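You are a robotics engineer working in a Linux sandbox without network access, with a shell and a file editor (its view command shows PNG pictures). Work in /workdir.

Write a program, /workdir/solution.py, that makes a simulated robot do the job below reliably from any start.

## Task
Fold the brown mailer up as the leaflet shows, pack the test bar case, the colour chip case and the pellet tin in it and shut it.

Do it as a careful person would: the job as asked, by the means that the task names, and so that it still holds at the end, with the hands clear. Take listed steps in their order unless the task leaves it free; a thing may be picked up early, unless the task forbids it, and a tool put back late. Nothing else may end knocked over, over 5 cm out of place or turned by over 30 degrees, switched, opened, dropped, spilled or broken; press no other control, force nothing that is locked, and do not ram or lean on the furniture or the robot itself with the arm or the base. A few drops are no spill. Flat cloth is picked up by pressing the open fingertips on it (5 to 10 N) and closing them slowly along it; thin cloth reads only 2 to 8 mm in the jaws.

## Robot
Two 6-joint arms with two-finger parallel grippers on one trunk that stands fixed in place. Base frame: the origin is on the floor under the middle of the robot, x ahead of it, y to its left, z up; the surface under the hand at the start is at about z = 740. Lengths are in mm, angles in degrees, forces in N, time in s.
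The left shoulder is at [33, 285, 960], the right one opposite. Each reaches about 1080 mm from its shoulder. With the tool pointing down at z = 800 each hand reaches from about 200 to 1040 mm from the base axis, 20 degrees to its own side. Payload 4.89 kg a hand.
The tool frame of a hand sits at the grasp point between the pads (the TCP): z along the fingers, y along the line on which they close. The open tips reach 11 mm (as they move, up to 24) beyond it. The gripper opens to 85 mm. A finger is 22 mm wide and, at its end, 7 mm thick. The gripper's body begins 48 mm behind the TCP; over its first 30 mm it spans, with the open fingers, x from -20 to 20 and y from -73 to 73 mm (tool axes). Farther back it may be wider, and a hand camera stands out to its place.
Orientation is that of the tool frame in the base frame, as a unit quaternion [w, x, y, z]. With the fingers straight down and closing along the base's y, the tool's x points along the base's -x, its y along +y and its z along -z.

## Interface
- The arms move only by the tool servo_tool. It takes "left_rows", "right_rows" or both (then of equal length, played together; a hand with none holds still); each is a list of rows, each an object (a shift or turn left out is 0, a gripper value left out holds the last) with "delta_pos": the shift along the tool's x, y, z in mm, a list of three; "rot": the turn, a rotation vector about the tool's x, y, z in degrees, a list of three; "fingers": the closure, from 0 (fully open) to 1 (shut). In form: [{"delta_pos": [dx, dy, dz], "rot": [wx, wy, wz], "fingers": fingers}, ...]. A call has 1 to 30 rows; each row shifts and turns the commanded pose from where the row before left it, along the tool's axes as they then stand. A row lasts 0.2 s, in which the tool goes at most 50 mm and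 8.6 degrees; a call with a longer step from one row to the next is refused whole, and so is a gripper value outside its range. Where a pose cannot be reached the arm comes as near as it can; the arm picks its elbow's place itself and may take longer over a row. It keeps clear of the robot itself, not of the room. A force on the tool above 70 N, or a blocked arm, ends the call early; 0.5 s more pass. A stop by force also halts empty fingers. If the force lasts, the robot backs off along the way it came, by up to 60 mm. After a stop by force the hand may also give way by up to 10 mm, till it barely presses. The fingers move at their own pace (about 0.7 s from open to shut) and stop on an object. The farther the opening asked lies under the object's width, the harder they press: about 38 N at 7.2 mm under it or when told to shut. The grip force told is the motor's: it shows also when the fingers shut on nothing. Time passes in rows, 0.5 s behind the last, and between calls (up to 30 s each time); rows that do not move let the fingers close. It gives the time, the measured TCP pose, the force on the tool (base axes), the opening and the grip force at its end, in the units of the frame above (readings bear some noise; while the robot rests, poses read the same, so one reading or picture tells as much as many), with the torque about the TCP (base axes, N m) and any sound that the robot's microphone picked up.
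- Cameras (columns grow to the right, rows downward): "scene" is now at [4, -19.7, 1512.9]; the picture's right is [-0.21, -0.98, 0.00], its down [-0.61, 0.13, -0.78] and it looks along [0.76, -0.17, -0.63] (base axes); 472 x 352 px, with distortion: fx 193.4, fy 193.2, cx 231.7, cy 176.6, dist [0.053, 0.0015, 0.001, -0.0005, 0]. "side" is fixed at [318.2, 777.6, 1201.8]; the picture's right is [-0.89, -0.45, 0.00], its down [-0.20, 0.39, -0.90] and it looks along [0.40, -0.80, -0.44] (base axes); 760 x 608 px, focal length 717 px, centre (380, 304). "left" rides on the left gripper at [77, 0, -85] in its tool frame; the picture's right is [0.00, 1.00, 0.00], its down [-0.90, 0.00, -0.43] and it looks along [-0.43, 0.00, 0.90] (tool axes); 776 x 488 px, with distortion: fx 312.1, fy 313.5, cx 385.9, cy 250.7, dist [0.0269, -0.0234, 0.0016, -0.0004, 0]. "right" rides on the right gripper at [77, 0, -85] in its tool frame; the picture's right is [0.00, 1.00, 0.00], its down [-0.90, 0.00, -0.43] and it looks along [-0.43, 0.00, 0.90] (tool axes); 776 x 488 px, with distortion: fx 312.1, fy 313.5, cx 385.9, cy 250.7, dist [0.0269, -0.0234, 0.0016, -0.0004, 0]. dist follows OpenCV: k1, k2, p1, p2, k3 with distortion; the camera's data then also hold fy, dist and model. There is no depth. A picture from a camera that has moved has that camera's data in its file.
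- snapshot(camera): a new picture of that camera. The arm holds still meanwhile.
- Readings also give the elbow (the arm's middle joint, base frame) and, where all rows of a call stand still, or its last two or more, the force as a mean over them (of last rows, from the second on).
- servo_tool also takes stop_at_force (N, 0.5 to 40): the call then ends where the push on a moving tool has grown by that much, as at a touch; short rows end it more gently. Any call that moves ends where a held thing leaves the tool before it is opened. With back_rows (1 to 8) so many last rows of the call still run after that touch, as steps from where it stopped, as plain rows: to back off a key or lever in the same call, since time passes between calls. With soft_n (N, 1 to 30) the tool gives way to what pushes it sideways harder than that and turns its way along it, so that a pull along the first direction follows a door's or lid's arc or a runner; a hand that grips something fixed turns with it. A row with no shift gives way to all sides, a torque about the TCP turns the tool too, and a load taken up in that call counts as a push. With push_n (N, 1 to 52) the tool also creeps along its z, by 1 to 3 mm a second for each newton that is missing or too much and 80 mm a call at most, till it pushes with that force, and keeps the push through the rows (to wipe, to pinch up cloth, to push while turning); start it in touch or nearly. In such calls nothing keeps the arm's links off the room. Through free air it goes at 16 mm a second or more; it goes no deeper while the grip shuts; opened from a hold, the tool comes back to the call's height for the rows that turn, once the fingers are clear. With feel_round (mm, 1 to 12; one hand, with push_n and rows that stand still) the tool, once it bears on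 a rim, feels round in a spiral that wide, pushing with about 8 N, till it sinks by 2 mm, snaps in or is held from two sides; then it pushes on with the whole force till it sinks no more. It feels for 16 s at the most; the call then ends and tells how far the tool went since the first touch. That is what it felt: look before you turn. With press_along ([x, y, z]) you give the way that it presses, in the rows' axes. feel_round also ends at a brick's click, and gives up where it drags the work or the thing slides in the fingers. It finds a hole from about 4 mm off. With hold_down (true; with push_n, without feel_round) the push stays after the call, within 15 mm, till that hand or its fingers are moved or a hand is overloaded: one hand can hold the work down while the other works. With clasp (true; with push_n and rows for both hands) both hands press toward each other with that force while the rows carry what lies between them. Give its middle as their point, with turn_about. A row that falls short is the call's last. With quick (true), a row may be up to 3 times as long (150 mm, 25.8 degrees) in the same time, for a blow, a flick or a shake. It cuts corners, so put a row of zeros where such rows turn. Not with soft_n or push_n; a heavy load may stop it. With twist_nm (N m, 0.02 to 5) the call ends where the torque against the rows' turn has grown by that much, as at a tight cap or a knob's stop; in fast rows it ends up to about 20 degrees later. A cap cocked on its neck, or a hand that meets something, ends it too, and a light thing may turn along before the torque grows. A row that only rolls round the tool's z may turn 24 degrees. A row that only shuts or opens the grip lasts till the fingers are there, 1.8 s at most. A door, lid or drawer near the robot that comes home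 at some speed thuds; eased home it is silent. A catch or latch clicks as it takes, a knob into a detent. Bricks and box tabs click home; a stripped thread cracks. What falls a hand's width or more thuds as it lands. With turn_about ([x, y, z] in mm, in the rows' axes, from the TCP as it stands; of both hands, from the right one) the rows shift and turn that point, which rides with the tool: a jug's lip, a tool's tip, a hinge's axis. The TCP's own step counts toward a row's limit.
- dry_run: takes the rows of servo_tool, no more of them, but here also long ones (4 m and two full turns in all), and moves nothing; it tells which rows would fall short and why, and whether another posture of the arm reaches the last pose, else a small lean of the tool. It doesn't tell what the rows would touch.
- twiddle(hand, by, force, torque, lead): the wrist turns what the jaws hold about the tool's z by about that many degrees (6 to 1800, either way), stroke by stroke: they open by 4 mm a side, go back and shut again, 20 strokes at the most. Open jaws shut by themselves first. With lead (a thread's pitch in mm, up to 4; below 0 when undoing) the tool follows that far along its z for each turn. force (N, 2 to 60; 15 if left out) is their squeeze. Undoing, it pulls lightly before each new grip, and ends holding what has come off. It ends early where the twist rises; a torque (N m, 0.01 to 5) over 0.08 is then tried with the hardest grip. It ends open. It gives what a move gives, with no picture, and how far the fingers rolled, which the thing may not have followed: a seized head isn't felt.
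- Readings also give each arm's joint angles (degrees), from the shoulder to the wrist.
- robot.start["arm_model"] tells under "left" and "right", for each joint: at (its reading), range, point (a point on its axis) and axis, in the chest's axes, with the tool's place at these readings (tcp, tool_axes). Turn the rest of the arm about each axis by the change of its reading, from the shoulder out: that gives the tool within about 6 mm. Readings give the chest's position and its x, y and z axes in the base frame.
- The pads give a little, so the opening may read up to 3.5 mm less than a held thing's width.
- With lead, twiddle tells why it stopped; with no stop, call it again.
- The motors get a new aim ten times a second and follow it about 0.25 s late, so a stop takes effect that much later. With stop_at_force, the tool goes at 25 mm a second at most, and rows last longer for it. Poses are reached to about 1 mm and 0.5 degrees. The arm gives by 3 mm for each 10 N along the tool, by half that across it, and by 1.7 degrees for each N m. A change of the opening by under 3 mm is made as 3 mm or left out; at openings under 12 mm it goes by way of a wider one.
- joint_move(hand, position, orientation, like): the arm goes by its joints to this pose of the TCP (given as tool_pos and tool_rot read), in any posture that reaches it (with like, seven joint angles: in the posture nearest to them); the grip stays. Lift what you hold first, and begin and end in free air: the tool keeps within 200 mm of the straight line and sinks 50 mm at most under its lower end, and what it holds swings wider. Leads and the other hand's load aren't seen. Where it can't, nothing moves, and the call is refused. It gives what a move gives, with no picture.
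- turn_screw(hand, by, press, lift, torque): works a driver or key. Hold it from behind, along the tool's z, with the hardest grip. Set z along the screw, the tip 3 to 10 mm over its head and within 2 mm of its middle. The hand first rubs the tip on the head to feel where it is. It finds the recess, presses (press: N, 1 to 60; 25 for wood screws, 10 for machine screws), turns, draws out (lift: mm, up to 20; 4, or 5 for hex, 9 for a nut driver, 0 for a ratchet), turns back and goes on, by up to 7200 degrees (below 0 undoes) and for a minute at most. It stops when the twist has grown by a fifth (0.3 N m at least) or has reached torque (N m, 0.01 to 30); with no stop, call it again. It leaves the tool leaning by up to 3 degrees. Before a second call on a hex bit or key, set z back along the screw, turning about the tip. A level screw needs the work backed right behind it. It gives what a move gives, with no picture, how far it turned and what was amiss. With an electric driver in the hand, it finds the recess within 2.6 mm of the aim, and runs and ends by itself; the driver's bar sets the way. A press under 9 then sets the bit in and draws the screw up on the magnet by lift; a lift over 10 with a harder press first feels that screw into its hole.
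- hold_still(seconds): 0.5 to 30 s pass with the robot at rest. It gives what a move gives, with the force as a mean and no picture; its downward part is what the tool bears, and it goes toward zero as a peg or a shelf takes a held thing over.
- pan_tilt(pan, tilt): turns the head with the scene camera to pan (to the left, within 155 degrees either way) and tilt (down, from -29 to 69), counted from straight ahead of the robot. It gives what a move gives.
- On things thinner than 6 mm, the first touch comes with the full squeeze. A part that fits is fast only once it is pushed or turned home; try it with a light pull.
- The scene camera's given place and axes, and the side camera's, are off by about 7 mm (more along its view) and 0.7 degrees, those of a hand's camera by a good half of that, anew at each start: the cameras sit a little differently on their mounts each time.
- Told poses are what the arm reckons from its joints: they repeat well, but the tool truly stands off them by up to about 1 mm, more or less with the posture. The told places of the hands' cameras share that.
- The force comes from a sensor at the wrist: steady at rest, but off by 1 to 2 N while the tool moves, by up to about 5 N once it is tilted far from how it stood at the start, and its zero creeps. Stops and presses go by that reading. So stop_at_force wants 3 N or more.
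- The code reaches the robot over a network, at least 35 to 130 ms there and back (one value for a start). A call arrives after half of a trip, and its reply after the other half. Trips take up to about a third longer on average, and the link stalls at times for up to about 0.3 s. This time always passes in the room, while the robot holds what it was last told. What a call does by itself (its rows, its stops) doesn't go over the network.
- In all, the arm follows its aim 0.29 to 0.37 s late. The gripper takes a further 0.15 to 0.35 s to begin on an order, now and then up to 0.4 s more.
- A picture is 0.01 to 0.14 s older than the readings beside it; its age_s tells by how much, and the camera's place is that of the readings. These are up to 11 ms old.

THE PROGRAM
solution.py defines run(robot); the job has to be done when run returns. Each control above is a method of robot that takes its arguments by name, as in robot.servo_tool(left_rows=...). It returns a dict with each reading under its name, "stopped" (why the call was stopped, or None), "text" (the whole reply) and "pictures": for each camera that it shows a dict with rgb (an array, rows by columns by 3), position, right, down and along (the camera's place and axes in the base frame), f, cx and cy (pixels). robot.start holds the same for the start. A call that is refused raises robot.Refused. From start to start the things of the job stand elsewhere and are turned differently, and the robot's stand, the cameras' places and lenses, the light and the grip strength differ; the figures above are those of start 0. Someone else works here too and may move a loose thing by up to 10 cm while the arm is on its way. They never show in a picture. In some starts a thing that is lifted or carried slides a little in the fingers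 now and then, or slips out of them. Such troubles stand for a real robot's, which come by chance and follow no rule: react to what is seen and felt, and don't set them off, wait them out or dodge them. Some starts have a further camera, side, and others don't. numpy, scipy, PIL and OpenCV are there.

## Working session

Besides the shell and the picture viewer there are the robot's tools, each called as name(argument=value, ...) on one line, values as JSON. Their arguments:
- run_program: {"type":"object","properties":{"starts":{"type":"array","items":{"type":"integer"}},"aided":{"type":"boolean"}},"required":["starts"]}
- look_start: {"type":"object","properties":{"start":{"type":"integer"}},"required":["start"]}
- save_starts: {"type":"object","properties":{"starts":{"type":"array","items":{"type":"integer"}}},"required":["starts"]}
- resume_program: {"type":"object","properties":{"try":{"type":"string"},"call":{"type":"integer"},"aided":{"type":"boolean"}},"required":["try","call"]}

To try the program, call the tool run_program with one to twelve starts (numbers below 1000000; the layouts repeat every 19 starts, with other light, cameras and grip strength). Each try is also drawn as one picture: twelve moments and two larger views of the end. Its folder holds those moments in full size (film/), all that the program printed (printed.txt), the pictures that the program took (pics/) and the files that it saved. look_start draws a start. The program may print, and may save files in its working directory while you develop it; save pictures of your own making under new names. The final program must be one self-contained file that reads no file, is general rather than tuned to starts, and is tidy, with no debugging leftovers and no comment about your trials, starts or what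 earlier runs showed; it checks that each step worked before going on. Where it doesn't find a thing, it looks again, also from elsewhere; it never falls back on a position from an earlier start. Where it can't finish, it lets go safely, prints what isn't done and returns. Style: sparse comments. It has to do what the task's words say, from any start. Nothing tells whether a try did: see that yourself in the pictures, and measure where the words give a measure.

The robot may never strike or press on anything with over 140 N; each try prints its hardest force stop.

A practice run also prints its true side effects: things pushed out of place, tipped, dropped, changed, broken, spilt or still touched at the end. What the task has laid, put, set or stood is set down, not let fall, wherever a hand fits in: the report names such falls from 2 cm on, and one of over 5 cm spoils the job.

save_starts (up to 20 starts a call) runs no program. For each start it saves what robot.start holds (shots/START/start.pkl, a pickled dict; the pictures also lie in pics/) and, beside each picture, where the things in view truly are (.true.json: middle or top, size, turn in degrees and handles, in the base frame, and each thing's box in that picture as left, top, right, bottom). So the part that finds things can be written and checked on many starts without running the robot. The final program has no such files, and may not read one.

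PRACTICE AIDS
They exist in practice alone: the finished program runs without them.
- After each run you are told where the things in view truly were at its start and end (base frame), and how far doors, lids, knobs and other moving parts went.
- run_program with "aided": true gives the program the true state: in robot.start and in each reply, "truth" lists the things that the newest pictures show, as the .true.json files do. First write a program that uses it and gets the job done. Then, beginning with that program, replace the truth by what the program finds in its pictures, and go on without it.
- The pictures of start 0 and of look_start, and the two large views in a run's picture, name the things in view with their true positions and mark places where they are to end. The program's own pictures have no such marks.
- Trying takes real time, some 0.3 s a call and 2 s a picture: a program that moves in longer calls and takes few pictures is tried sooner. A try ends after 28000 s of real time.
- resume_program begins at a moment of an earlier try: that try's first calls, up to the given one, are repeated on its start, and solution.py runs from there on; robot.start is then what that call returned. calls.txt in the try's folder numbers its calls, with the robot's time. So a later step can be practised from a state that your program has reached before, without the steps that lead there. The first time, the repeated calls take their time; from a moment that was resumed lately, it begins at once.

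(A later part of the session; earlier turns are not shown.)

```bash
cd /workdir && ls && cat dev/core.py
```

```text
B
L
LL
LS
dev
pics
runs
shots
solution.py
start0
tmp
import re

import numpy as np
import cv2
from scipy.spatial.transform import Rotation

X, Y, Z = np.eye(3)
HANDS = ('left', 'right')
CARD = 2.6
OPEN = 85.0


def vec(*v):
    return np.array(v, float)


def unit(v):
    v = np.asarray(v, float)
    return v / np.linalg.norm(v)


def rot(axis, deg):
    return Rotation.from_rotvec(unit(axis) * np.radians(deg)).as_matrix()


def cs(deg):
    return np.cos(np.radians(deg)), np.sin(np.radians(deg))


def wrap(deg, period=360):
    return (deg + period / 2) % period - period / 2


def upright(camera=-Y):
    """Tool pointing down, with its camera toward the given side."""
    x = unit(camera)
    return np.c_[x, np.cross(-Z, x), -Z]


def lean(toward, deg, camera=-Y):
    return rot(np.cross(Z, toward), deg) @ upright(camera)


def reach(gap):
    """How far the fingertips stand beyond the TCP at an opening."""
    return np.sqrt(57.5 ** 2 - (gap / 2 - 5.7) ** 2) - 32.9


def tip(p, R, gap=0.0):
    """Way point with the middle between the fingertips at p."""
    return np.asarray(p, float) - R[:, 2] * reach(gap), R, gap


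def pad(p, R, side, gap=OPEN):
    """Way point with the inner tip edge of the finger on the given side at p."""
    return tip(p - R[:, 1] * np.sign(R[:, 1] @ side) * gap / 2, R, gap)


class Trouble(Exception):
    pass


class Arms:
    """Moves both hands through way points given in a frame that lies on the table."""

    def __init__(self, robot):
        self.robot, self.last, self.aim = robot, robot.start, {}
        self.origin, self.axes = np.zeros(3), np.eye(3)
        self.clicks = 0
        self.sync(*HANDS)

    def call(self, tool, **arguments):
        self.last = getattr(self.robot, tool)(**arguments)
        self.clicks += str(self.last.get('heard')).count('click')
        return self.last

    def wait(self, seconds):
        self.call('hold_still', seconds=seconds)

    def set_frame(self, origin, yaw):
        self.origin, self.axes = vec(*origin), rot(Z, yaw)

    def measured(self, hand):
        w, x, y, z = self.last[hand + '_tool_rot']
        return vec(*self.last[hand + '_tool_pos']), Rotation.from_quat([x, y, z, w]).as_matrix()

    def sync(self, *hands):
        for hand in hands:
            self.aim[hand] = self.measured(hand)

    def local(self, pose):
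        return self.axes.T @ (pose[0] - self.origin), self.axes.T @ pose[1]

    def at(self, hand):
        return self.local(self.aim[hand])

    def force(self, hand):
        return self.axes.T @ vec(*self.last.get(hand + '_mean force', self.last[hand + '_ft_force']))

    def gap(self, hand):
        return self.last[hand + '_opening']

    def plan(self, ways, step, turn):
        """Cuts way points into rows; each comes with its end pose and the number of its way point."""
        plan, now = [], {h: self.aim[h] for h in ways}
        for i in range(max(map(len, ways.values()))):
            legs = {}
            for hand, way in ways.items():
                p, R, gap = way[min(i, len(way) - 1)]
                spin = Rotation.from_matrix(now[hand][1].T @ self.axes @ R).as_rotvec(degrees=True)
                legs[hand] = self.origin + self.axes @ p - now[hand][0], spin, gap
            n = max(max(np.linalg.norm(d) / step, np.linalg.norm(s) / turn) for d, s, _ in legs.values())
            n = max(1, int(np.ceil(n - 1e-6)))
            for _ in range(n):
                rows = {}
                for hand, (shift, spin, gap) in legs.items():
                    p, R = now[hand]
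                    rows[hand] = {'delta_pos': (R.T @ shift / n).tolist(), 'rot': (spin / n).tolist()}
                    if gap is not None:
                        rows[hand]['fingers'] = float(np.clip(1 - gap / OPEN, 0, 1))
                    now[hand] = p + shift / n, R @ Rotation.from_rotvec(spin / n, degrees=True).as_matrix()
                plan.append((rows, dict(now), i))
        return plan

    def move(self, ways, step=40.0, turn=8.0, rest=0, slips=3, **options):
        """Plays lists of (position, axes, opening) per hand together. False if the call was stopped."""
        plan = self.plan(ways, step, turn)
        plan += [({h: {} for h in ways}, *plan[-1][1:])] * rest
        for i in range(0, len(plan), 30):
            part = plan[i:i + 30]
            self.call('servo_tool', **{h + '_rows': [p[0][h] for p in part] for h in ways}, **options)
            why = self.last['stopped']
            if why:
                self.sync(*ways)
                if slips and 'left the tool' in why:
                    row = re.search(r'row (\d+)', why)
                    k = part[min(int(row[1]), len(part)) - 1 if row else 0][2]
                    left = {h: way[min(k, len(way) - 1):] for h, way in ways.items()}
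                    return self.move(left, step, turn, rest, slips - 1, **options)
                return False
            self.aim.update(part[-1][1])
        return True

    def shift(self, hands, by, gap=None, **options):
        return self.move({h: [(self.at(h)[0] + by, self.at(h)[1], gap)] for h in hands}, **options)

    def feel(self, hand, by, force=3, step=1.0):
        """Moves until the hand touches something; tells whether it did."""
        return not self.shift([hand], by, step=step, stop_at_force=force)

    def press(self, hand, force, drag=(0, 0, 0)):
        """Bears down and keeps doing so; drag leans the fingertip against a push to come."""
        R = self.aim[hand][1]
        rows = [{}] * 6 + [{'delta_pos': (R.T @ self.axes @ vec(*drag) / 2).tolist()}] * 2 + [{}] * 2
        self.call('servo_tool', **{hand + '_rows': rows}, push_n=force, hold_down=True,
                  press_along=(R.T @ -Z).tolist())
        self.sync(hand)
```

```bash
cd /workdir && cat dev/fold.py && cat dev/dbg.py && cat dev/e9.py dev/e11.py dev/e12.py && cat B L LL LS
```

```text
def hand_of(side):
    return 'right' if side > 0 else 'left'


def span(a, b, step):
    return np.linspace(a, b, int(np.ceil(abs(b - a) / step)) + 1)


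def chain(hinge, lengths, angles):
    """End of a row of panels, as (distance out, height), and its slope."""
    slopes = np.cumsum(angles)
    return vec(hinge, CARD / 2) + sum(n * vec(*cs(s)) for n, s in zip(lengths, slopes)), slopes[-1]


class Folder:
    def __init__(self, arms):
        self.arms = arms

    def home(self, side):
        return tip((side * 280, -50, 200), upright(), None or 40)

    def hold(self, side, u, v, R, force=45, drag=(0, 0, 0), via=(), gap=0):
        arms, hand = self.arms, hand_of(side)
        arms.move({hand: [*via, tip((u, v, 16), R, gap)]})
        if not arms.feel(hand, -20 * Z, 4, 2):
            raise Trouble('the card was not felt under the holding hand')
        arms.press(hand, force, drag)

    def let_go(self, side, height=90):
        hand = hand_of(side)
        self.arms.shift([hand], height * Z, step=20, rest=2)
        show(self.arms, 'let go')
        self.arms.sync(hand)

    def floor_at(self, hand, p, R, out):
        """Lowers one fingertip onto the table at p; gives its height there."""
        arms = self.arms
        arms.move({hand: [pad(p + 50 * Z, R, out), pad(p + 6 * Z, R, out)]})
        if not arms.feel(hand, -12 * Z):
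            raise Trouble('the table was not felt')
        return (arms.at(hand)[0] - pad(p, R, out)[0])[2] - 0.4

    def preload(self, hand, at, out, force):
        """Pushes on a card's edge until the force is reached; gives the depth that it took."""
        arms = self.arms
        arms.move({hand: [at(-6)]}, step=2, rest=2)
        zero, depth = arms.force(hand), 1.0
        for _ in range(6):
            arms.move({hand: [at(depth)]}, step=2, rest=2)
            missing = force - (arms.force(hand) - zero) @ out
            if missing < 0.15 * force:
                return depth
            depth += min(missing / 3, 3.5)
        raise Trouble('the edge of the card was not felt')

    def back_chain(self, angle, bend=11):
        bend *= min(1, angle / 15)
        return chain(56.5, (63.1, 109.4, 21), (angle, bend, bend * 0.15))

    def peg(self, angle, u=64):
        (v, z), slope = self.back_chain(angle, 8)
        c, s = cs(slope)
        behind = 1.3 + 11 * s
        return pad(vec(u, v + behind * s, z - behind * c - 12 * np.clip((130 - slope) / 40, 0, 1)), lean(X, 55), X)

    def start_back(self):
        arms = self.arms
        R = lean(unit((-0.5, -1, 0)), 35)
        self.hold(-1, -40, -5, R, 50, via=[tip((-40, -5, 80), R)])
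        R = lean(X, 6)
        z0 = self.floor_at('right', vec(90, 250, 0), R, X)

        def at(depth, angle=0):
            (v, z), slope = self.back_chain(angle)
            return pad(vec(82 - depth, v, z - CARD / 2 + z0), rot(X, slope / 2) @ R, X)
        d = self.preload('right', at, X, 4.5)
        show(arms, 'edge')
        arms.move({'right': [at(d + a / 14, a) for a in span(1, 31, 2)]}, step=10, rest=4)
        truth(arms)
        arms.move({'right': [at(d + 1, a) for a in span(28, 16, 3)] + [at(-2, 14), at(-14, 14)]}, step=10)
        truth(arms)
        R = lean(X, 55)
        arms.move({'right': [pad(vec(*p), R, X) for p in ((100, 246, 40), (90, 246, 12), (64, 246, 12))]}, step=15)
        show(arms, 'under')
        arms.move({'right': [self.peg(a) for a in span(10, 105, 5)]}, step=20, rest=5)
        show(arms, 'top'); truth(arms)
        arms.move({'right': [self.peg(a) for a in span(100, 45, 5)] + [self.peg(42, 110), self.peg(42, 170)]})
        self.let_go(-1)
        truth(arms)

    def front_wall(self):
        arms = self.arms
        R = lean(-X, 33, -X)
        self.hold(-1, 15, 34, R, 50, -3 * Y, via=[tip((0, 0, 90), R), tip((15, 34, 60), R)])
        R = lean(-Y, 6, X)
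        arms.move({'right': [pad(vec(200, -128, 150), R, -Y)]})
        z0 = self.floor_at('right', vec(25, -128, 0), R, -Y)

        def at(depth, angle=0, u=25, R=R, behind=0):
            c, s = cs(angle)
            r = 63 - depth
            return pad(vec(u, -56.5 - r * c - behind * s, z0 + r * s - behind * c), R, -Y)
        d = self.preload('right', at, -Y, 15)
        show(arms, 'edge')
        arms.move({'right': [at(d, a) for a in span(2, 36, 2)]}, rest=4)
        truth(arms)
        arms.move({'right': [at(d * a / 36, a) for a in span(33, 18, 3)] + [at(-3, 16), at(-12, 16)]})
        truth(arms)
        R = lean(-Y, 35, X)
        arms.move({'right': [at(-12, 5, 50, R), at(9, 7, 50, R)]}, step=10)
        arms.move({'right': [at(11, a, 50, R, 2) for a in span(10, 163, 6)]})
        arms.wait(8)
        show(arms, 'top'); truth(arms)
        arms.move({'right': [at(11, a, 50, R, 2) for a in span(155, 75, 8)] + [at(-20, 75, 50, R, 2)]})
        arms.move({'right': [self.home(1)]})
        self.let_go(-1)
        truth(arms)

    def finish_back(self):
        arms = self.arms
        R = lean(-X, 30, -X)
        self.hold(-1, -178, 0, R, 50, via=[tip((-220, 0, 120), R, OPEN)], gap=OPEN)
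        show(arms, 'hold')
        arms.move({'right': [self.peg(35, 170), self.peg(35, 110), self.peg(35)]})
        arms.move({'right': [self.peg(a) for a in span(40, 134, 6)]}, step=20, rest=10)
        show(arms, 'top'); truth(arms)
        arms.move({'right': [self.peg(a) for a in span(128, 58, 7)] + [self.peg(58, 170)]})
        truth(arms)

        def at(angle):
            c, s = cs(angle)
            normal, late = vec(0, s, -c), np.clip((angle - 95) / 45, 0, 1)
            R = lean(vec(*cs(35 + 20 * late), 0), 65 - 32 * late, vec(*cs(20 * late - 55), 0))
            off = 1.3 + abs(normal @ R) @ (11, 5, 0)
            return tip(vec(72 - 10 * late, 56.5 + 50 * c, 1.3 + 50 * s) + normal * off, R)
        p, R, _ = at(50)
        arms.move({'right': [(p + (170, 40, 90), R, 0), (p + (110, 30, 10), R, 0), (p + (30, 20, 0), R, 0)]})
        truth(arms)
        for lo, hi in ((55, 100), (106, 140), (144, 150), (152, 157), (158, 161)):
            arms.move({'right': [at(a) for a in span(lo, hi, 6)]}, step=20, rest=2)
            show(arms, f'push{hi}'); truth(arms)
        arms.wait(8)
        show(arms, 'top'); truth(arms, 'side')
        arms.move({'right': [at(a) for a in span(150, 70, 8)] + [(p + (110, 0, 20), R, 0), (p + (200, 0, 100), R, 0)]})
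        arms.move({'right': [self.home(1)]})
        self.let_go(-1, 120)
        arms.move({'left': [self.home(-1)]})
        truth(arms)

    def hold_inside(self, side):
        R = lean(side * X, 8, side * X)
        self.hold(side, side * 45, -5, R, 40, via=[tip((side * 200, -30, 140), R), tip((side * 60, -10, 120), R)])

    def leave_inside(self, side):
        self.let_go(side, 125)
        self.arms.move({hand_of(side): [self.home(side)]})

    def ear(self, side, end):
        arms, hand, R = self.arms, hand_of(side), lean(side * X, 50)

        def at(angle, out=0, up=0):
            c, s = cs(angle)
            off = 1.3 + 4.5 * abs(s) + 10 * abs(c)
            return tip((side * (95 + 37 * c + off * s + out), end * (58 - 37 * s + off * c), 15 + up), R)
        arms.move({hand: [tip((side * u, end * v, z), R) for u, v, z in ((200, 135, 80), (128, 135, 15), (128, 80, 15))]})
        arms.move({hand: [at(a) for a in span(0, 149, 10)]})
        arms.wait(6)
        show(arms, 'ear'); truth(arms)
        arms.move({hand: [at(a) for a in span(135, 85, 12)] + [at(85, 40, 20), at(85, 110, 70)]})
        truth(arms)

    def prime_side(self, side):
        arms, hand, out = self.arms, hand_of(side), side * X
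        R = lean(out, 4)
        z0 = self.floor_at(hand, vec(side * 238, 0, 0), R, out)

        def at(depth, slope=0):
            (r, z), _ = chain(161.3, (6.9, 61.8 - depth), (slope / 2, slope / 2))
            roll = rot(out, np.clip(2.5 * (slope - 2), 0, 22))
            return pad(vec(side * r, 0, z - CARD / 2 + z0), lean(out, 4 + max(slope - 12, 0) / 2) @ upright().T @ roll @ upright(), out)
        d = self.preload(hand, at, out, 8)
        show(arms, 'edge'); print(z0, d)
        for lo, hi in ((2, 30), (35, 55)):
            arms.move({hand: [at(d, s) for s in span(lo, hi, 3)]}, rest=2)
            show(arms, f'lift{hi}'); truth(arms)
        p, R, gap = at(d, 55)
        arms.move({hand: [(p + 25 * out, R, gap), (p + 70 * out + 10 * Z, R, gap)]}, step=10)
        truth(arms)

    def side_up(self, side):
        arms, hand, out = self.arms, hand_of(side), side * X
        R = lean(out, 40)

        def at(angle, length=46):
            p, slope = chain(98.3, (63, 6.9, length), (angle, min(8, angle), min(15 + angle, 32)))
            c, s = cs(slope)
            return pad(vec(side * (p[0] + 2 * s), 0, p[1] - 2 * c), R, out)
        arms.move({hand: [pad(vec(side * u, 0, z), R, out) for u, z in ((255, 40), (240, 7))]})
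        arms.move({hand: [pad(vec(side * 221, 0, 7), R, out), at(1)]}, step=6)
        show(arms, 'under'); truth(arms)
        arms.move({hand: [at(a) for a in span(4, 92, 7)]}, step=20, rest=10)
        show(arms, 'up'); truth(arms)
        arms.move({hand: [at(a) for a in span(85, 25, 8)] + [at(20, 100)]})
        truth(arms)

    def roll_over(self, side):
        arms, hand, out = self.arms, hand_of(side), side * X

        def at(p, tilt, gap):
            return pad(vec(side * p[0], 0, p[1]), lean(out, tilt), -out, gap)

        def rising(angle, length):
            p, slope = chain(98.3, (63, 6.9, length), (angle, 4, 28))
            c, s = cs(slope)
            return at(p + 9 * vec(s, -c), np.interp(angle, (25, 90), (50, 28)), 20)

        def rolling(slope):
            top = np.clip(slope - 35, 0, 92)
            p, _ = chain(98.3, (63, 6.9, np.interp(slope, (118, 150), (10, 46))), (90, top, slope - top))
            c, s = cs(slope)
            p = p + (1.3 + 7 * np.clip((65 - slope) / 50, 0, 1)) * vec(c, s)
            tilt = min(25, (180 - slope) * 0.45)
            return at(p, tilt, max((101 - p[0]) / cs(tilt)[0], np.interp(slope, (140, 160), (30, 0))))
        arms.move({hand: [rising(20, 110), rising(20, 70), rising(25, 40)]})
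        arms.move({hand: [rising(a, np.interp(a, (25, 80), (40, 10))) for a in span(30, 90, 7)]}, step=15, rest=2)
        show(arms, 'up'); truth(arms)
        arms.move({hand: [rolling(s) for s in span(40, 150, 6)]}, step=5, rest=2)
        show(arms, 'roll150'); truth(arms)
        for way in ([(73, 22, 9), (77, 23, 6)], [(81, 24.5, 4), (85, 26, 2)], [(88, 27, 1), (90, 28, 0)]):
            arms.move({hand: [at(w[:2], w[2], 101 - w[0]) for w in way]}, step=1.5, rest=2)
            show(arms, 'in'); truth(arms)
        p, R, _ = at((90.1, 28), 0, 11)
        arms.move({hand: [(p, R, 7)]}, rest=4)
        show(arms, 'squeeze'); truth(arms)
        arms.move({hand: [(p - 8 * Z, R, 7)]}, rest=4, step=2)
        show(arms, 'down'); truth(arms)
        arms.move({hand: [(p - 8 * Z, R, 34)]}, rest=3)
        arms.shift([hand], 85 * Z)
        truth(arms)

    def lock(self, side):
        arms, hand, R = self.arms, hand_of(side), upright()
        arms.move({hand: [tip((side * 94.5, 0, z), R) for z in (110, 76)]})
        arms.move({hand: [tip((side * 94.5, 0, 53), R)]}, step=3, rest=4)
        show(arms, 'lock'); truth(arms)
        arms.shift([hand], 70 * Z)
        truth(arms)
        if arms.clicks < 2: raise Trouble('no clicks')

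    def pack(self, name, u):
        arms = self.arms
        t = things(arms)[name]
        p = arms.axes.T @ (vec(*t['centre']) - arms.origin)
        side = 1 if p[0] > 0 else -1
        hand, width = hand_of(side), t['size'][1]
        camera = -Y
        if u:
            camera = arms.axes.T @ vec(*cs(t['yaw']), 0)
            camera *= np.sign(camera @ -Y)
        R = upright(camera)
        arms.move({hand: [tip((*p[:2], 150), R, width + 26), tip((*p[:2], 40), R, width + 26)]})
        arms.move({hand: [tip((*p[:2], 5), R, width + 26)]}, step=15)
        p, R = arms.at(hand)
        arms.move({hand: [(p + 7 * Z, R, width - 8)]}, rest=5)
        show(arms, 'grip')
        rise = arms.at(hand)[0][2]
        arms.shift([hand], 95 * Z, step=20)
        R = upright(-Y if u else rot(Z, -side * 45) @ -Y)
        goal = vec(np.sign(u) * 20 if u else -3, 3 if u else 0, rise + CARD)
        assert arms.move({hand: [(vec(side * 230, -10, rise + 95), R, None), (goal + 92 * Z, R, None), (goal + 8 * Z, R, None)]}, step=25, slips=0)
        arms.feel(hand, -14 * Z, 3, 2)
        show(arms, 'set')
        arms.shift([hand], 0 * Z, gap=arms.gap(hand) + 8, rest=4)
        arms.shift([hand], 40 * Z, step=10)
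        th = truth(arms, hand)
        print('  at', arms.axes.T @ (vec(*th[name]['centre']) - arms.origin), th[name]['yaw'])
        if u:
            s = np.sign(u)
            start, end = s * (20 - width / 2 - 20), s * (80 - width - 12.5)
            arms.move({hand: [tip((start, 3, 40), R)]}, rest=3)
            arms.move({hand: [tip((start, 3, 8), R), tip((end, 3, 8), R)]}, step=8, rest=2)
            show(arms, 'pushed')
            arms.move({hand: [tip((end - s * 15, 3, 10), R)]})
        arms.shift([hand], 100 * Z)
        th = truth(arms, hand)
        print('  at', arms.axes.T @ (vec(*th[name]['centre']) - arms.origin), th[name]['yaw'])
        arms.move({hand: [self.home(side)]})

    def hold_wall(self, side):
        R = lean(side * X, 25, side * X)
        arms, hand = self.arms, hand_of(side)
        arms.move({hand: [tip((side * 200, -40, 140), R), tip((side * 96, -15, 110), R), tip((side * 96, -15, 80), R)]})
        if not arms.feel(hand, -20 * Z, 4, 2):
            raise Trouble('the wall was not felt')
        arms.press(hand, 40)

    def bend_tuck(self):
        arms = self.arms

        def at(roll, gap=17, u=62):
            R = lean(X, 72, -X) @ rot(Z, -roll)
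            across, along = R[:, 1] * np.sign(R[:, 1] @ vec(0, *cs(roll))), -R[:, 0]
            edge = vec(u, 59.5 - 9 * max(0, -cs(roll)[0]), 162 + (u - 62) * 0.32)
            return tip(edge - 11 * along + across * (gap / 2 if gap < 20 else 0), R, gap)
        arms.move({'right': [at(0, 70, 220), at(0, 70)]})
        arms.move({'right': [at(0, 40), at(10), at(20)]}, step=3, rest=3)
        show(arms, 'fork'); truth(arms)
        for lo, hi in ((25, 55), (60, 80), (85, 98)):
            arms.move({'right': [at(a) for a in span(lo, hi, 6)]}, rest=2)
            show(arms, 'bent'); truth(arms)
        arms.wait(5)
        arms.move({'right': [at(a) for a in span(92, 60, 8)] + [at(60, 40)]}, rest=3)
        arms.move({'right': [at(60, 40, 220)]})
        truth(arms)

    def wing(self, side):
        arms, hand, R = self.arms, hand_of(side), lean(side * X, 65)

        def at(angle, out=0, up=0):
            c, s = cs(angle)
            off = 1.3 + 4.5 * abs(s) + 10 * abs(c)
            return tip((side * (87 + 35 * c + off * s + out), 60 - 35 * s + off * c, 104 + up), R)
        arms.move({hand: [at(-35, 90, 20), at(-35)]})
        arms.move({hand: [at(a) for a in span(-20, 152, 10)]})
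        arms.wait(6)
        show(arms, 'wing'); truth(arms)
        arms.move({hand: [at(a) for a in span(140, 85, 12)] + [at(85, 110, 30)]})
        truth(arms)

    def shut(self):
        arms = self.arms

        def at(lid, tuck, away=0):
            (c, s), (ct, st) = cs(lid), cs(lid + tuck)
            off = 1.3 + away + 6 * np.clip((110 - lid - tuck) / 50, 0, 1)
            p = vec(0, 57 - 109.4 * s - 39 * st + off * ct, 64.4 + 109.4 * c + 39 * ct + off * st)
            return pad(p, lean(-Y, 25, X), -Y, 50)
        p, R, gap = at(0, 52, away=25)
        arms.move({'right': [(p + (200, -30, 30), R, gap), (p + 30 * Z, R, gap), (p, R, gap)]})
        for way in (((0, 55), (10, 70), (20, 84)), ((30, 96), (38, 105)), ((44, 112), (50, 116), (55, 118)), ((60, 118), (64, 116))):
            arms.move({'right': [at(*w) for w in way]}, step=6, rest=2)
            show(arms, f'shut{way[-1][0]}'); truth(arms)
        for v, z, tilt in ((-3, 84, 14), (-8, 76, 5), (-12, 68, 0), (-15, 59, -4)):
            arms.move({'right': [pad(vec(0, v, z), lean(-Y, tilt, X), Y, 50)]}, step=3, turn=4, rest=2)
            show(arms, 'down'); truth(arms)
            if arms.force('right')[2] > 20: raise Trouble('jam')
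        arms.wait(12)
        arms.shift(['right'], 60 * Z, step=5)
        truth(arms)
        truth(arms, 'side')

import time, pickle
np.set_printoptions(precision=1, suppress=True, linewidth=220)
_log=open('log.txt','w'); _print=print
def print(*a): _print(*a,file=_log,flush=True)
class Spy:
    def __init__(s,r): s.r=r; s.start=r.start; s.Refused=r.Refused; s.n=0; s.last=r.start; s.seen=set()
    def __getattr__(s,k):
        def f(**kw):
            o=getattr(s.r,k)(**kw); s.n+=1; s.last=o
            if o.get('stopped') and 'as much as was asked' not in o['stopped']: print('  !! STOP',s.n,o['stopped'])
            for x in o:
                if x not in s.start and x not in s.seen: s.seen.add(x); print('  KEY',x,str(o[x])[:100])
                if ('sound' in x or 'heard' in x or 'micro' in x) and o[x]: print('  SOUND',s.n,o[x])
            keys=[x+':' for x in o]
            ex=[l for l in o['text'].split('\n') if l and not any(l.startswith(x) for x in keys) and k!='snapshot']
            if ex: print('  NOTE',s.n,ex)
            return o
        return f
def show(a,tag='',L=None):
    r=a.last; o=f"{tag:9s} #{a.robot.n} t={r['time']:.0f}"
    for h in HANDS:
        p,R=a.local(a.measured(h)); e=a.at(h)[0]-p
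        o+=f" | {h[0]} tip={p+R[:,2]*reach(a.gap(h))} F={a.force(h)} o={a.gap(h)}"+(f" ERR{e}" if np.linalg.norm(e)>5 else '')
    print(o,'STOPPED' if r['stopped'] else '')
def things(a): return {t['name'].replace('brown mailer ',''):t for t in a.robot.last.get('truth',[])}
def truth(a,cam=None,tag=''):
    if cam: a.robot.snapshot(camera=cam)
    th=things(a); m=th.get('brown mailer',{})
    ab=lambda n:''.join(w[0] for w in n.split()).upper() if ' ' in n else n
    print('   T',tag,m.get('centre'),m.get('yaw'),m.get('tilt'),' '.join(f"{ab(n)}={t['now']:.1f}" for n,t in sorted(th.items()) if 'now' in t))
    return th
def truebox(a):
    th=things(a)
    loc={'front wall':(0,-56.5),'back wall':(0,56.5),'right outer wall':(98.3,0),'left outer wall':(-98.3,0)}
    m=th['brown mailer']; c=vec(*m['centre'][:2]); yaw=m['yaw']; ys=[]
    for n,q in loc.items():
        if n in th and 'pivot' in th[n]:
            d=vec(*th[n]['pivot'][:2])-c; ys.append(wrap(np.degrees(np.arctan2(d[1],d[0])-np.arctan2(q[1],q[0]))-yaw))
    a.set_frame([c[0],c[1],740],yaw+(np.clip(np.mean(ys),-.5,.5) if ys else 0)); print('   frame',a.origin,yaw)

def relook(a,cam='side'):
    a.robot.snapshot(camera=cam); truth(a); truebox(a); print('CALL',a.robot.n)
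def run(robot):
    a=Arms(Spy(robot)); truebox(a); f=Folder(a)
    f.start_back(); relook(a,'scene')
    f.front_wall(); relook(a,'scene')
    f.finish_back(); relook(a)
    for s in (-1,1):
        f.hold_inside(-s); f.ear(s,-1); f.ear(s,1); a.move({hand_of(s):[f.home(s)]}); f.leave_inside(-s); relook(a)
    f.hold_inside(-1); f.prime_side(1); f.side_up(1); print('CALL',a.robot.n); f.roll_over(1); a.move({'right':[f.home(1)]}); f.leave_inside(-1); relook(a,'right')

def relook(a,cam='side'):
    a.robot.snapshot(camera=cam); truth(a); truebox(a); print('CALL',a.robot.n)
def run(robot):
    a=Arms(Spy(robot)); truebox(a); f=Folder(a)
    a.move({'right':[f.home(1)]})
    f.hold_inside(1); f.prime_side(-1); f.side_up(-1); f.roll_over(-1); f.lock(-1); a.move({'left':[f.home(-1)]}); f.leave_inside(1); relook(a,'scene')
    for n,u in (('test bar case',-1),('colour chip case',1),('pellet tin',0)):
        f.pack(n,u); relook(a,'scene')
    f.hold_wall(-1); f.bend_tuck(); f.wing(1); a.move({'right':[f.home(1)]}); f.leave_inside(-1); relook(a)
    f.hold_wall(1); f.wing(-1); a.move({'left':[f.home(-1)]}); f.leave_inside(1); relook(a)

def relook(a,cam='side'):
    a.robot.snapshot(camera=cam); truth(a); truebox(a); print('CALL',a.robot.n)
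def run(robot):
    a=Arms(Spy(robot)); truebox(a); f=Folder(a)
    f.hold_wall(-1); f.shut(); a.move({'right':[f.home(1)]}); f.leave_inside(-1); relook(a); a.wait(30); relook(a)
#!/bin/bash
cd /workdir/dev; cat core.py $(for f in "$@"; do echo $f.py; done) > ../solution.py; python3 -c "import ast;ast.parse(open('../solution.py').read())"
#!/bin/bash
D=$(ls -d /workdir/runs/* | tail -1); echo $D; cat $D/log.txt; date
#!/bin/bash
/workdir/L | sed -E 's/ [A-Za-z]+=-?0\.[0-9]\b//g' | cut -c1-190
#!/bin/bash
/workdir/LL | sed -E 's/ [LR][FB]E=(8[5-9]|90)\.[0-9]//g; s/ [LR](IW|WT|OW)=(8[5-9]|9[0-5])\.[0-9]//g; s/ [FB]W=8[89]\.[0-9]//g; s/\| . tip=\[ ?-?2(79|80|81)\.[^|]*o=(39|40)\.[0-9]//' | grep -v KEY
```

```bash
cd /workdir && ./LS; ls runs/030_start3 runs/030_start3/film; cat dev/m.py | head -80
```

```text
/workdir/runs/030_start3
   frame [565. -24. 740.] -88.0
shut20    #5 t=670 | l tip=[-96.4 -14.7  64.6] F=[-2.4 -3.9 38.9] | r tip=[ -0.3   3.1 170.4] F=[ 0.8 -0.8  2.9] o=50.8 
   T  [566.0, -24.0, 741.0] -88.0 0 BW=91.2 LLW=88.9 lid=18.9 RLW=88.6 TF=81.6
shut38    #6 t=673 | l tip=[-96.5 -14.4  64.6] F=[-2.5 -3.3 38.6] | r tip=[ -0.7 -13.  132.7] F=[ 0.1 -2.3  4.7] o=52.1 
   T  [566.0, -24.0, 741.0] -88.0 0 BW=91.2 LLW=89.2 lid=31.4 RLW=88.6 TF=103.6
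shut55    #7 t=675 | l tip=[-96.7 -14.2  64.5] F=[-2.9 -2.7 38.3] | r tip=[ -0.1 -16.5  99.6] F=[-0.2 -3.7  3.4] o=50.4 
   T  [566.0, -24.0, 741.0] -88.0 0 BW=91.2 LLW=91.9 lid=47.9 RLW=88.6 TF=116.2
shut64    #8 t=677 | l tip=[-96.7 -14.1  64.5] F=[-3.1 -2.2 37.9] | r tip=[ -0.5 -19.9  86.3] F=[ 1.4 -3.5  5.8] o=51.7 
   T  [566.0, -24.0, 741.0] -88.0 0 BW=91.2 LLW=92.5 lid=58.3 RLW=88.6 TF=114.6
  !! STOP 9 stopped in row 5 (right hand): the held thing left the tool; the commanded pose is now the measured one
down      #10 t=680 | l tip=[-96.7 -13.8  64.4] F=[-3.5 -2.  37.9] | r tip=[ -0.1 -26.3  79.3] F=[-1.9  1.3  3.5] o=50.4 
   T  [566.0, -24.0, 741.0] -88.0 0 BW=91.2 LLW=93.3 lid=70.0 RLW=88.6 TF=103.4
down      #11 t=682 | l tip=[-96.7 -13.8  64.4] F=[-3.7 -1.9 37.8] | r tip=[  0.6 -32.1  75.6] F=[-0.1  2.4  3.6] o=50.4 
   T  [566.0, -24.0, 741.0] -88.0 0 BW=91.2 LLW=96.4 lid=77.8 RLW=88.8 TF=99.7
down      #12 t=684 | l tip=[-96.8 -13.7  64.4] F=[-3.7 -0.7 38.5] | r tip=[  0.2 -33.3  76.6] F=[ 3.4  3.8 18. ] o=51.7 ERR[-0.3 -3.2 -8.2] 
   T  [566.0, -24.0, 741.0] -88.0 0 BW=91.2 LLW=96.9 lid=78.5 RLW=88.8 TF=99.2
down      #13 t=686 | l tip=[-96.9 -13.8  64.3] F=[-3.8 -0.7 38.3] | r tip=[  0.2 -31.3  76.6] F=[ 5.5 10.8 30.8] o=54.0 ERR[ -0.2  -7.6 -15.1] 
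   T  [566.0, -24.0, 741.0] -88.0 0 BW=91.2 LLW=97.1 lid=78.7 RLW=88.8 TF=99.1
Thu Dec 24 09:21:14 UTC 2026
runs/030_start3:
calls.txt
film
film.png
log.txt
pics
printed.txt
solution.py

runs/030_start3/film:
00_650s.png
01_650s.png
02_650s.png
03_684s.png
04_684s.png
05_684s.png
06_684s.png
07_684s.png
08_684s.png
09_686s.png
10_686s.png
11_686s.png
import sys; sys.path.insert(0,'/workdir/dev')
from model import *
np.set_printoptions(precision=1,suppress=True,linewidth=200)
def unit(v): v=np.asarray(v,float); return v/np.linalg.norm(v)
def A(*v): return np.array(v,float)
def frame(z,x):
    z=unit(z); x=np.asarray(x,float); x=unit(x-z*(x@z)); return np.c_[x,np.cross(z,x),z]
def rot(axis,deg): return Rot.from_rotvec(unit(axis)*np.radians(deg)).as_matrix()
X,Y,Z=np.eye(3)
def lean(o,t,cam=-Y): return rot(np.cross(Z,o),t)@frame(-Z,cam)
B=rot(Z,-90)
def kin(h,p,R,x,y=0):
    q,e=ARMS[h].ik(A(x,y,740)+B@p,B@R); return f"q={q.round()} e={e:.0f} m={ARMS[h].margin(q).min():.0f}"
```

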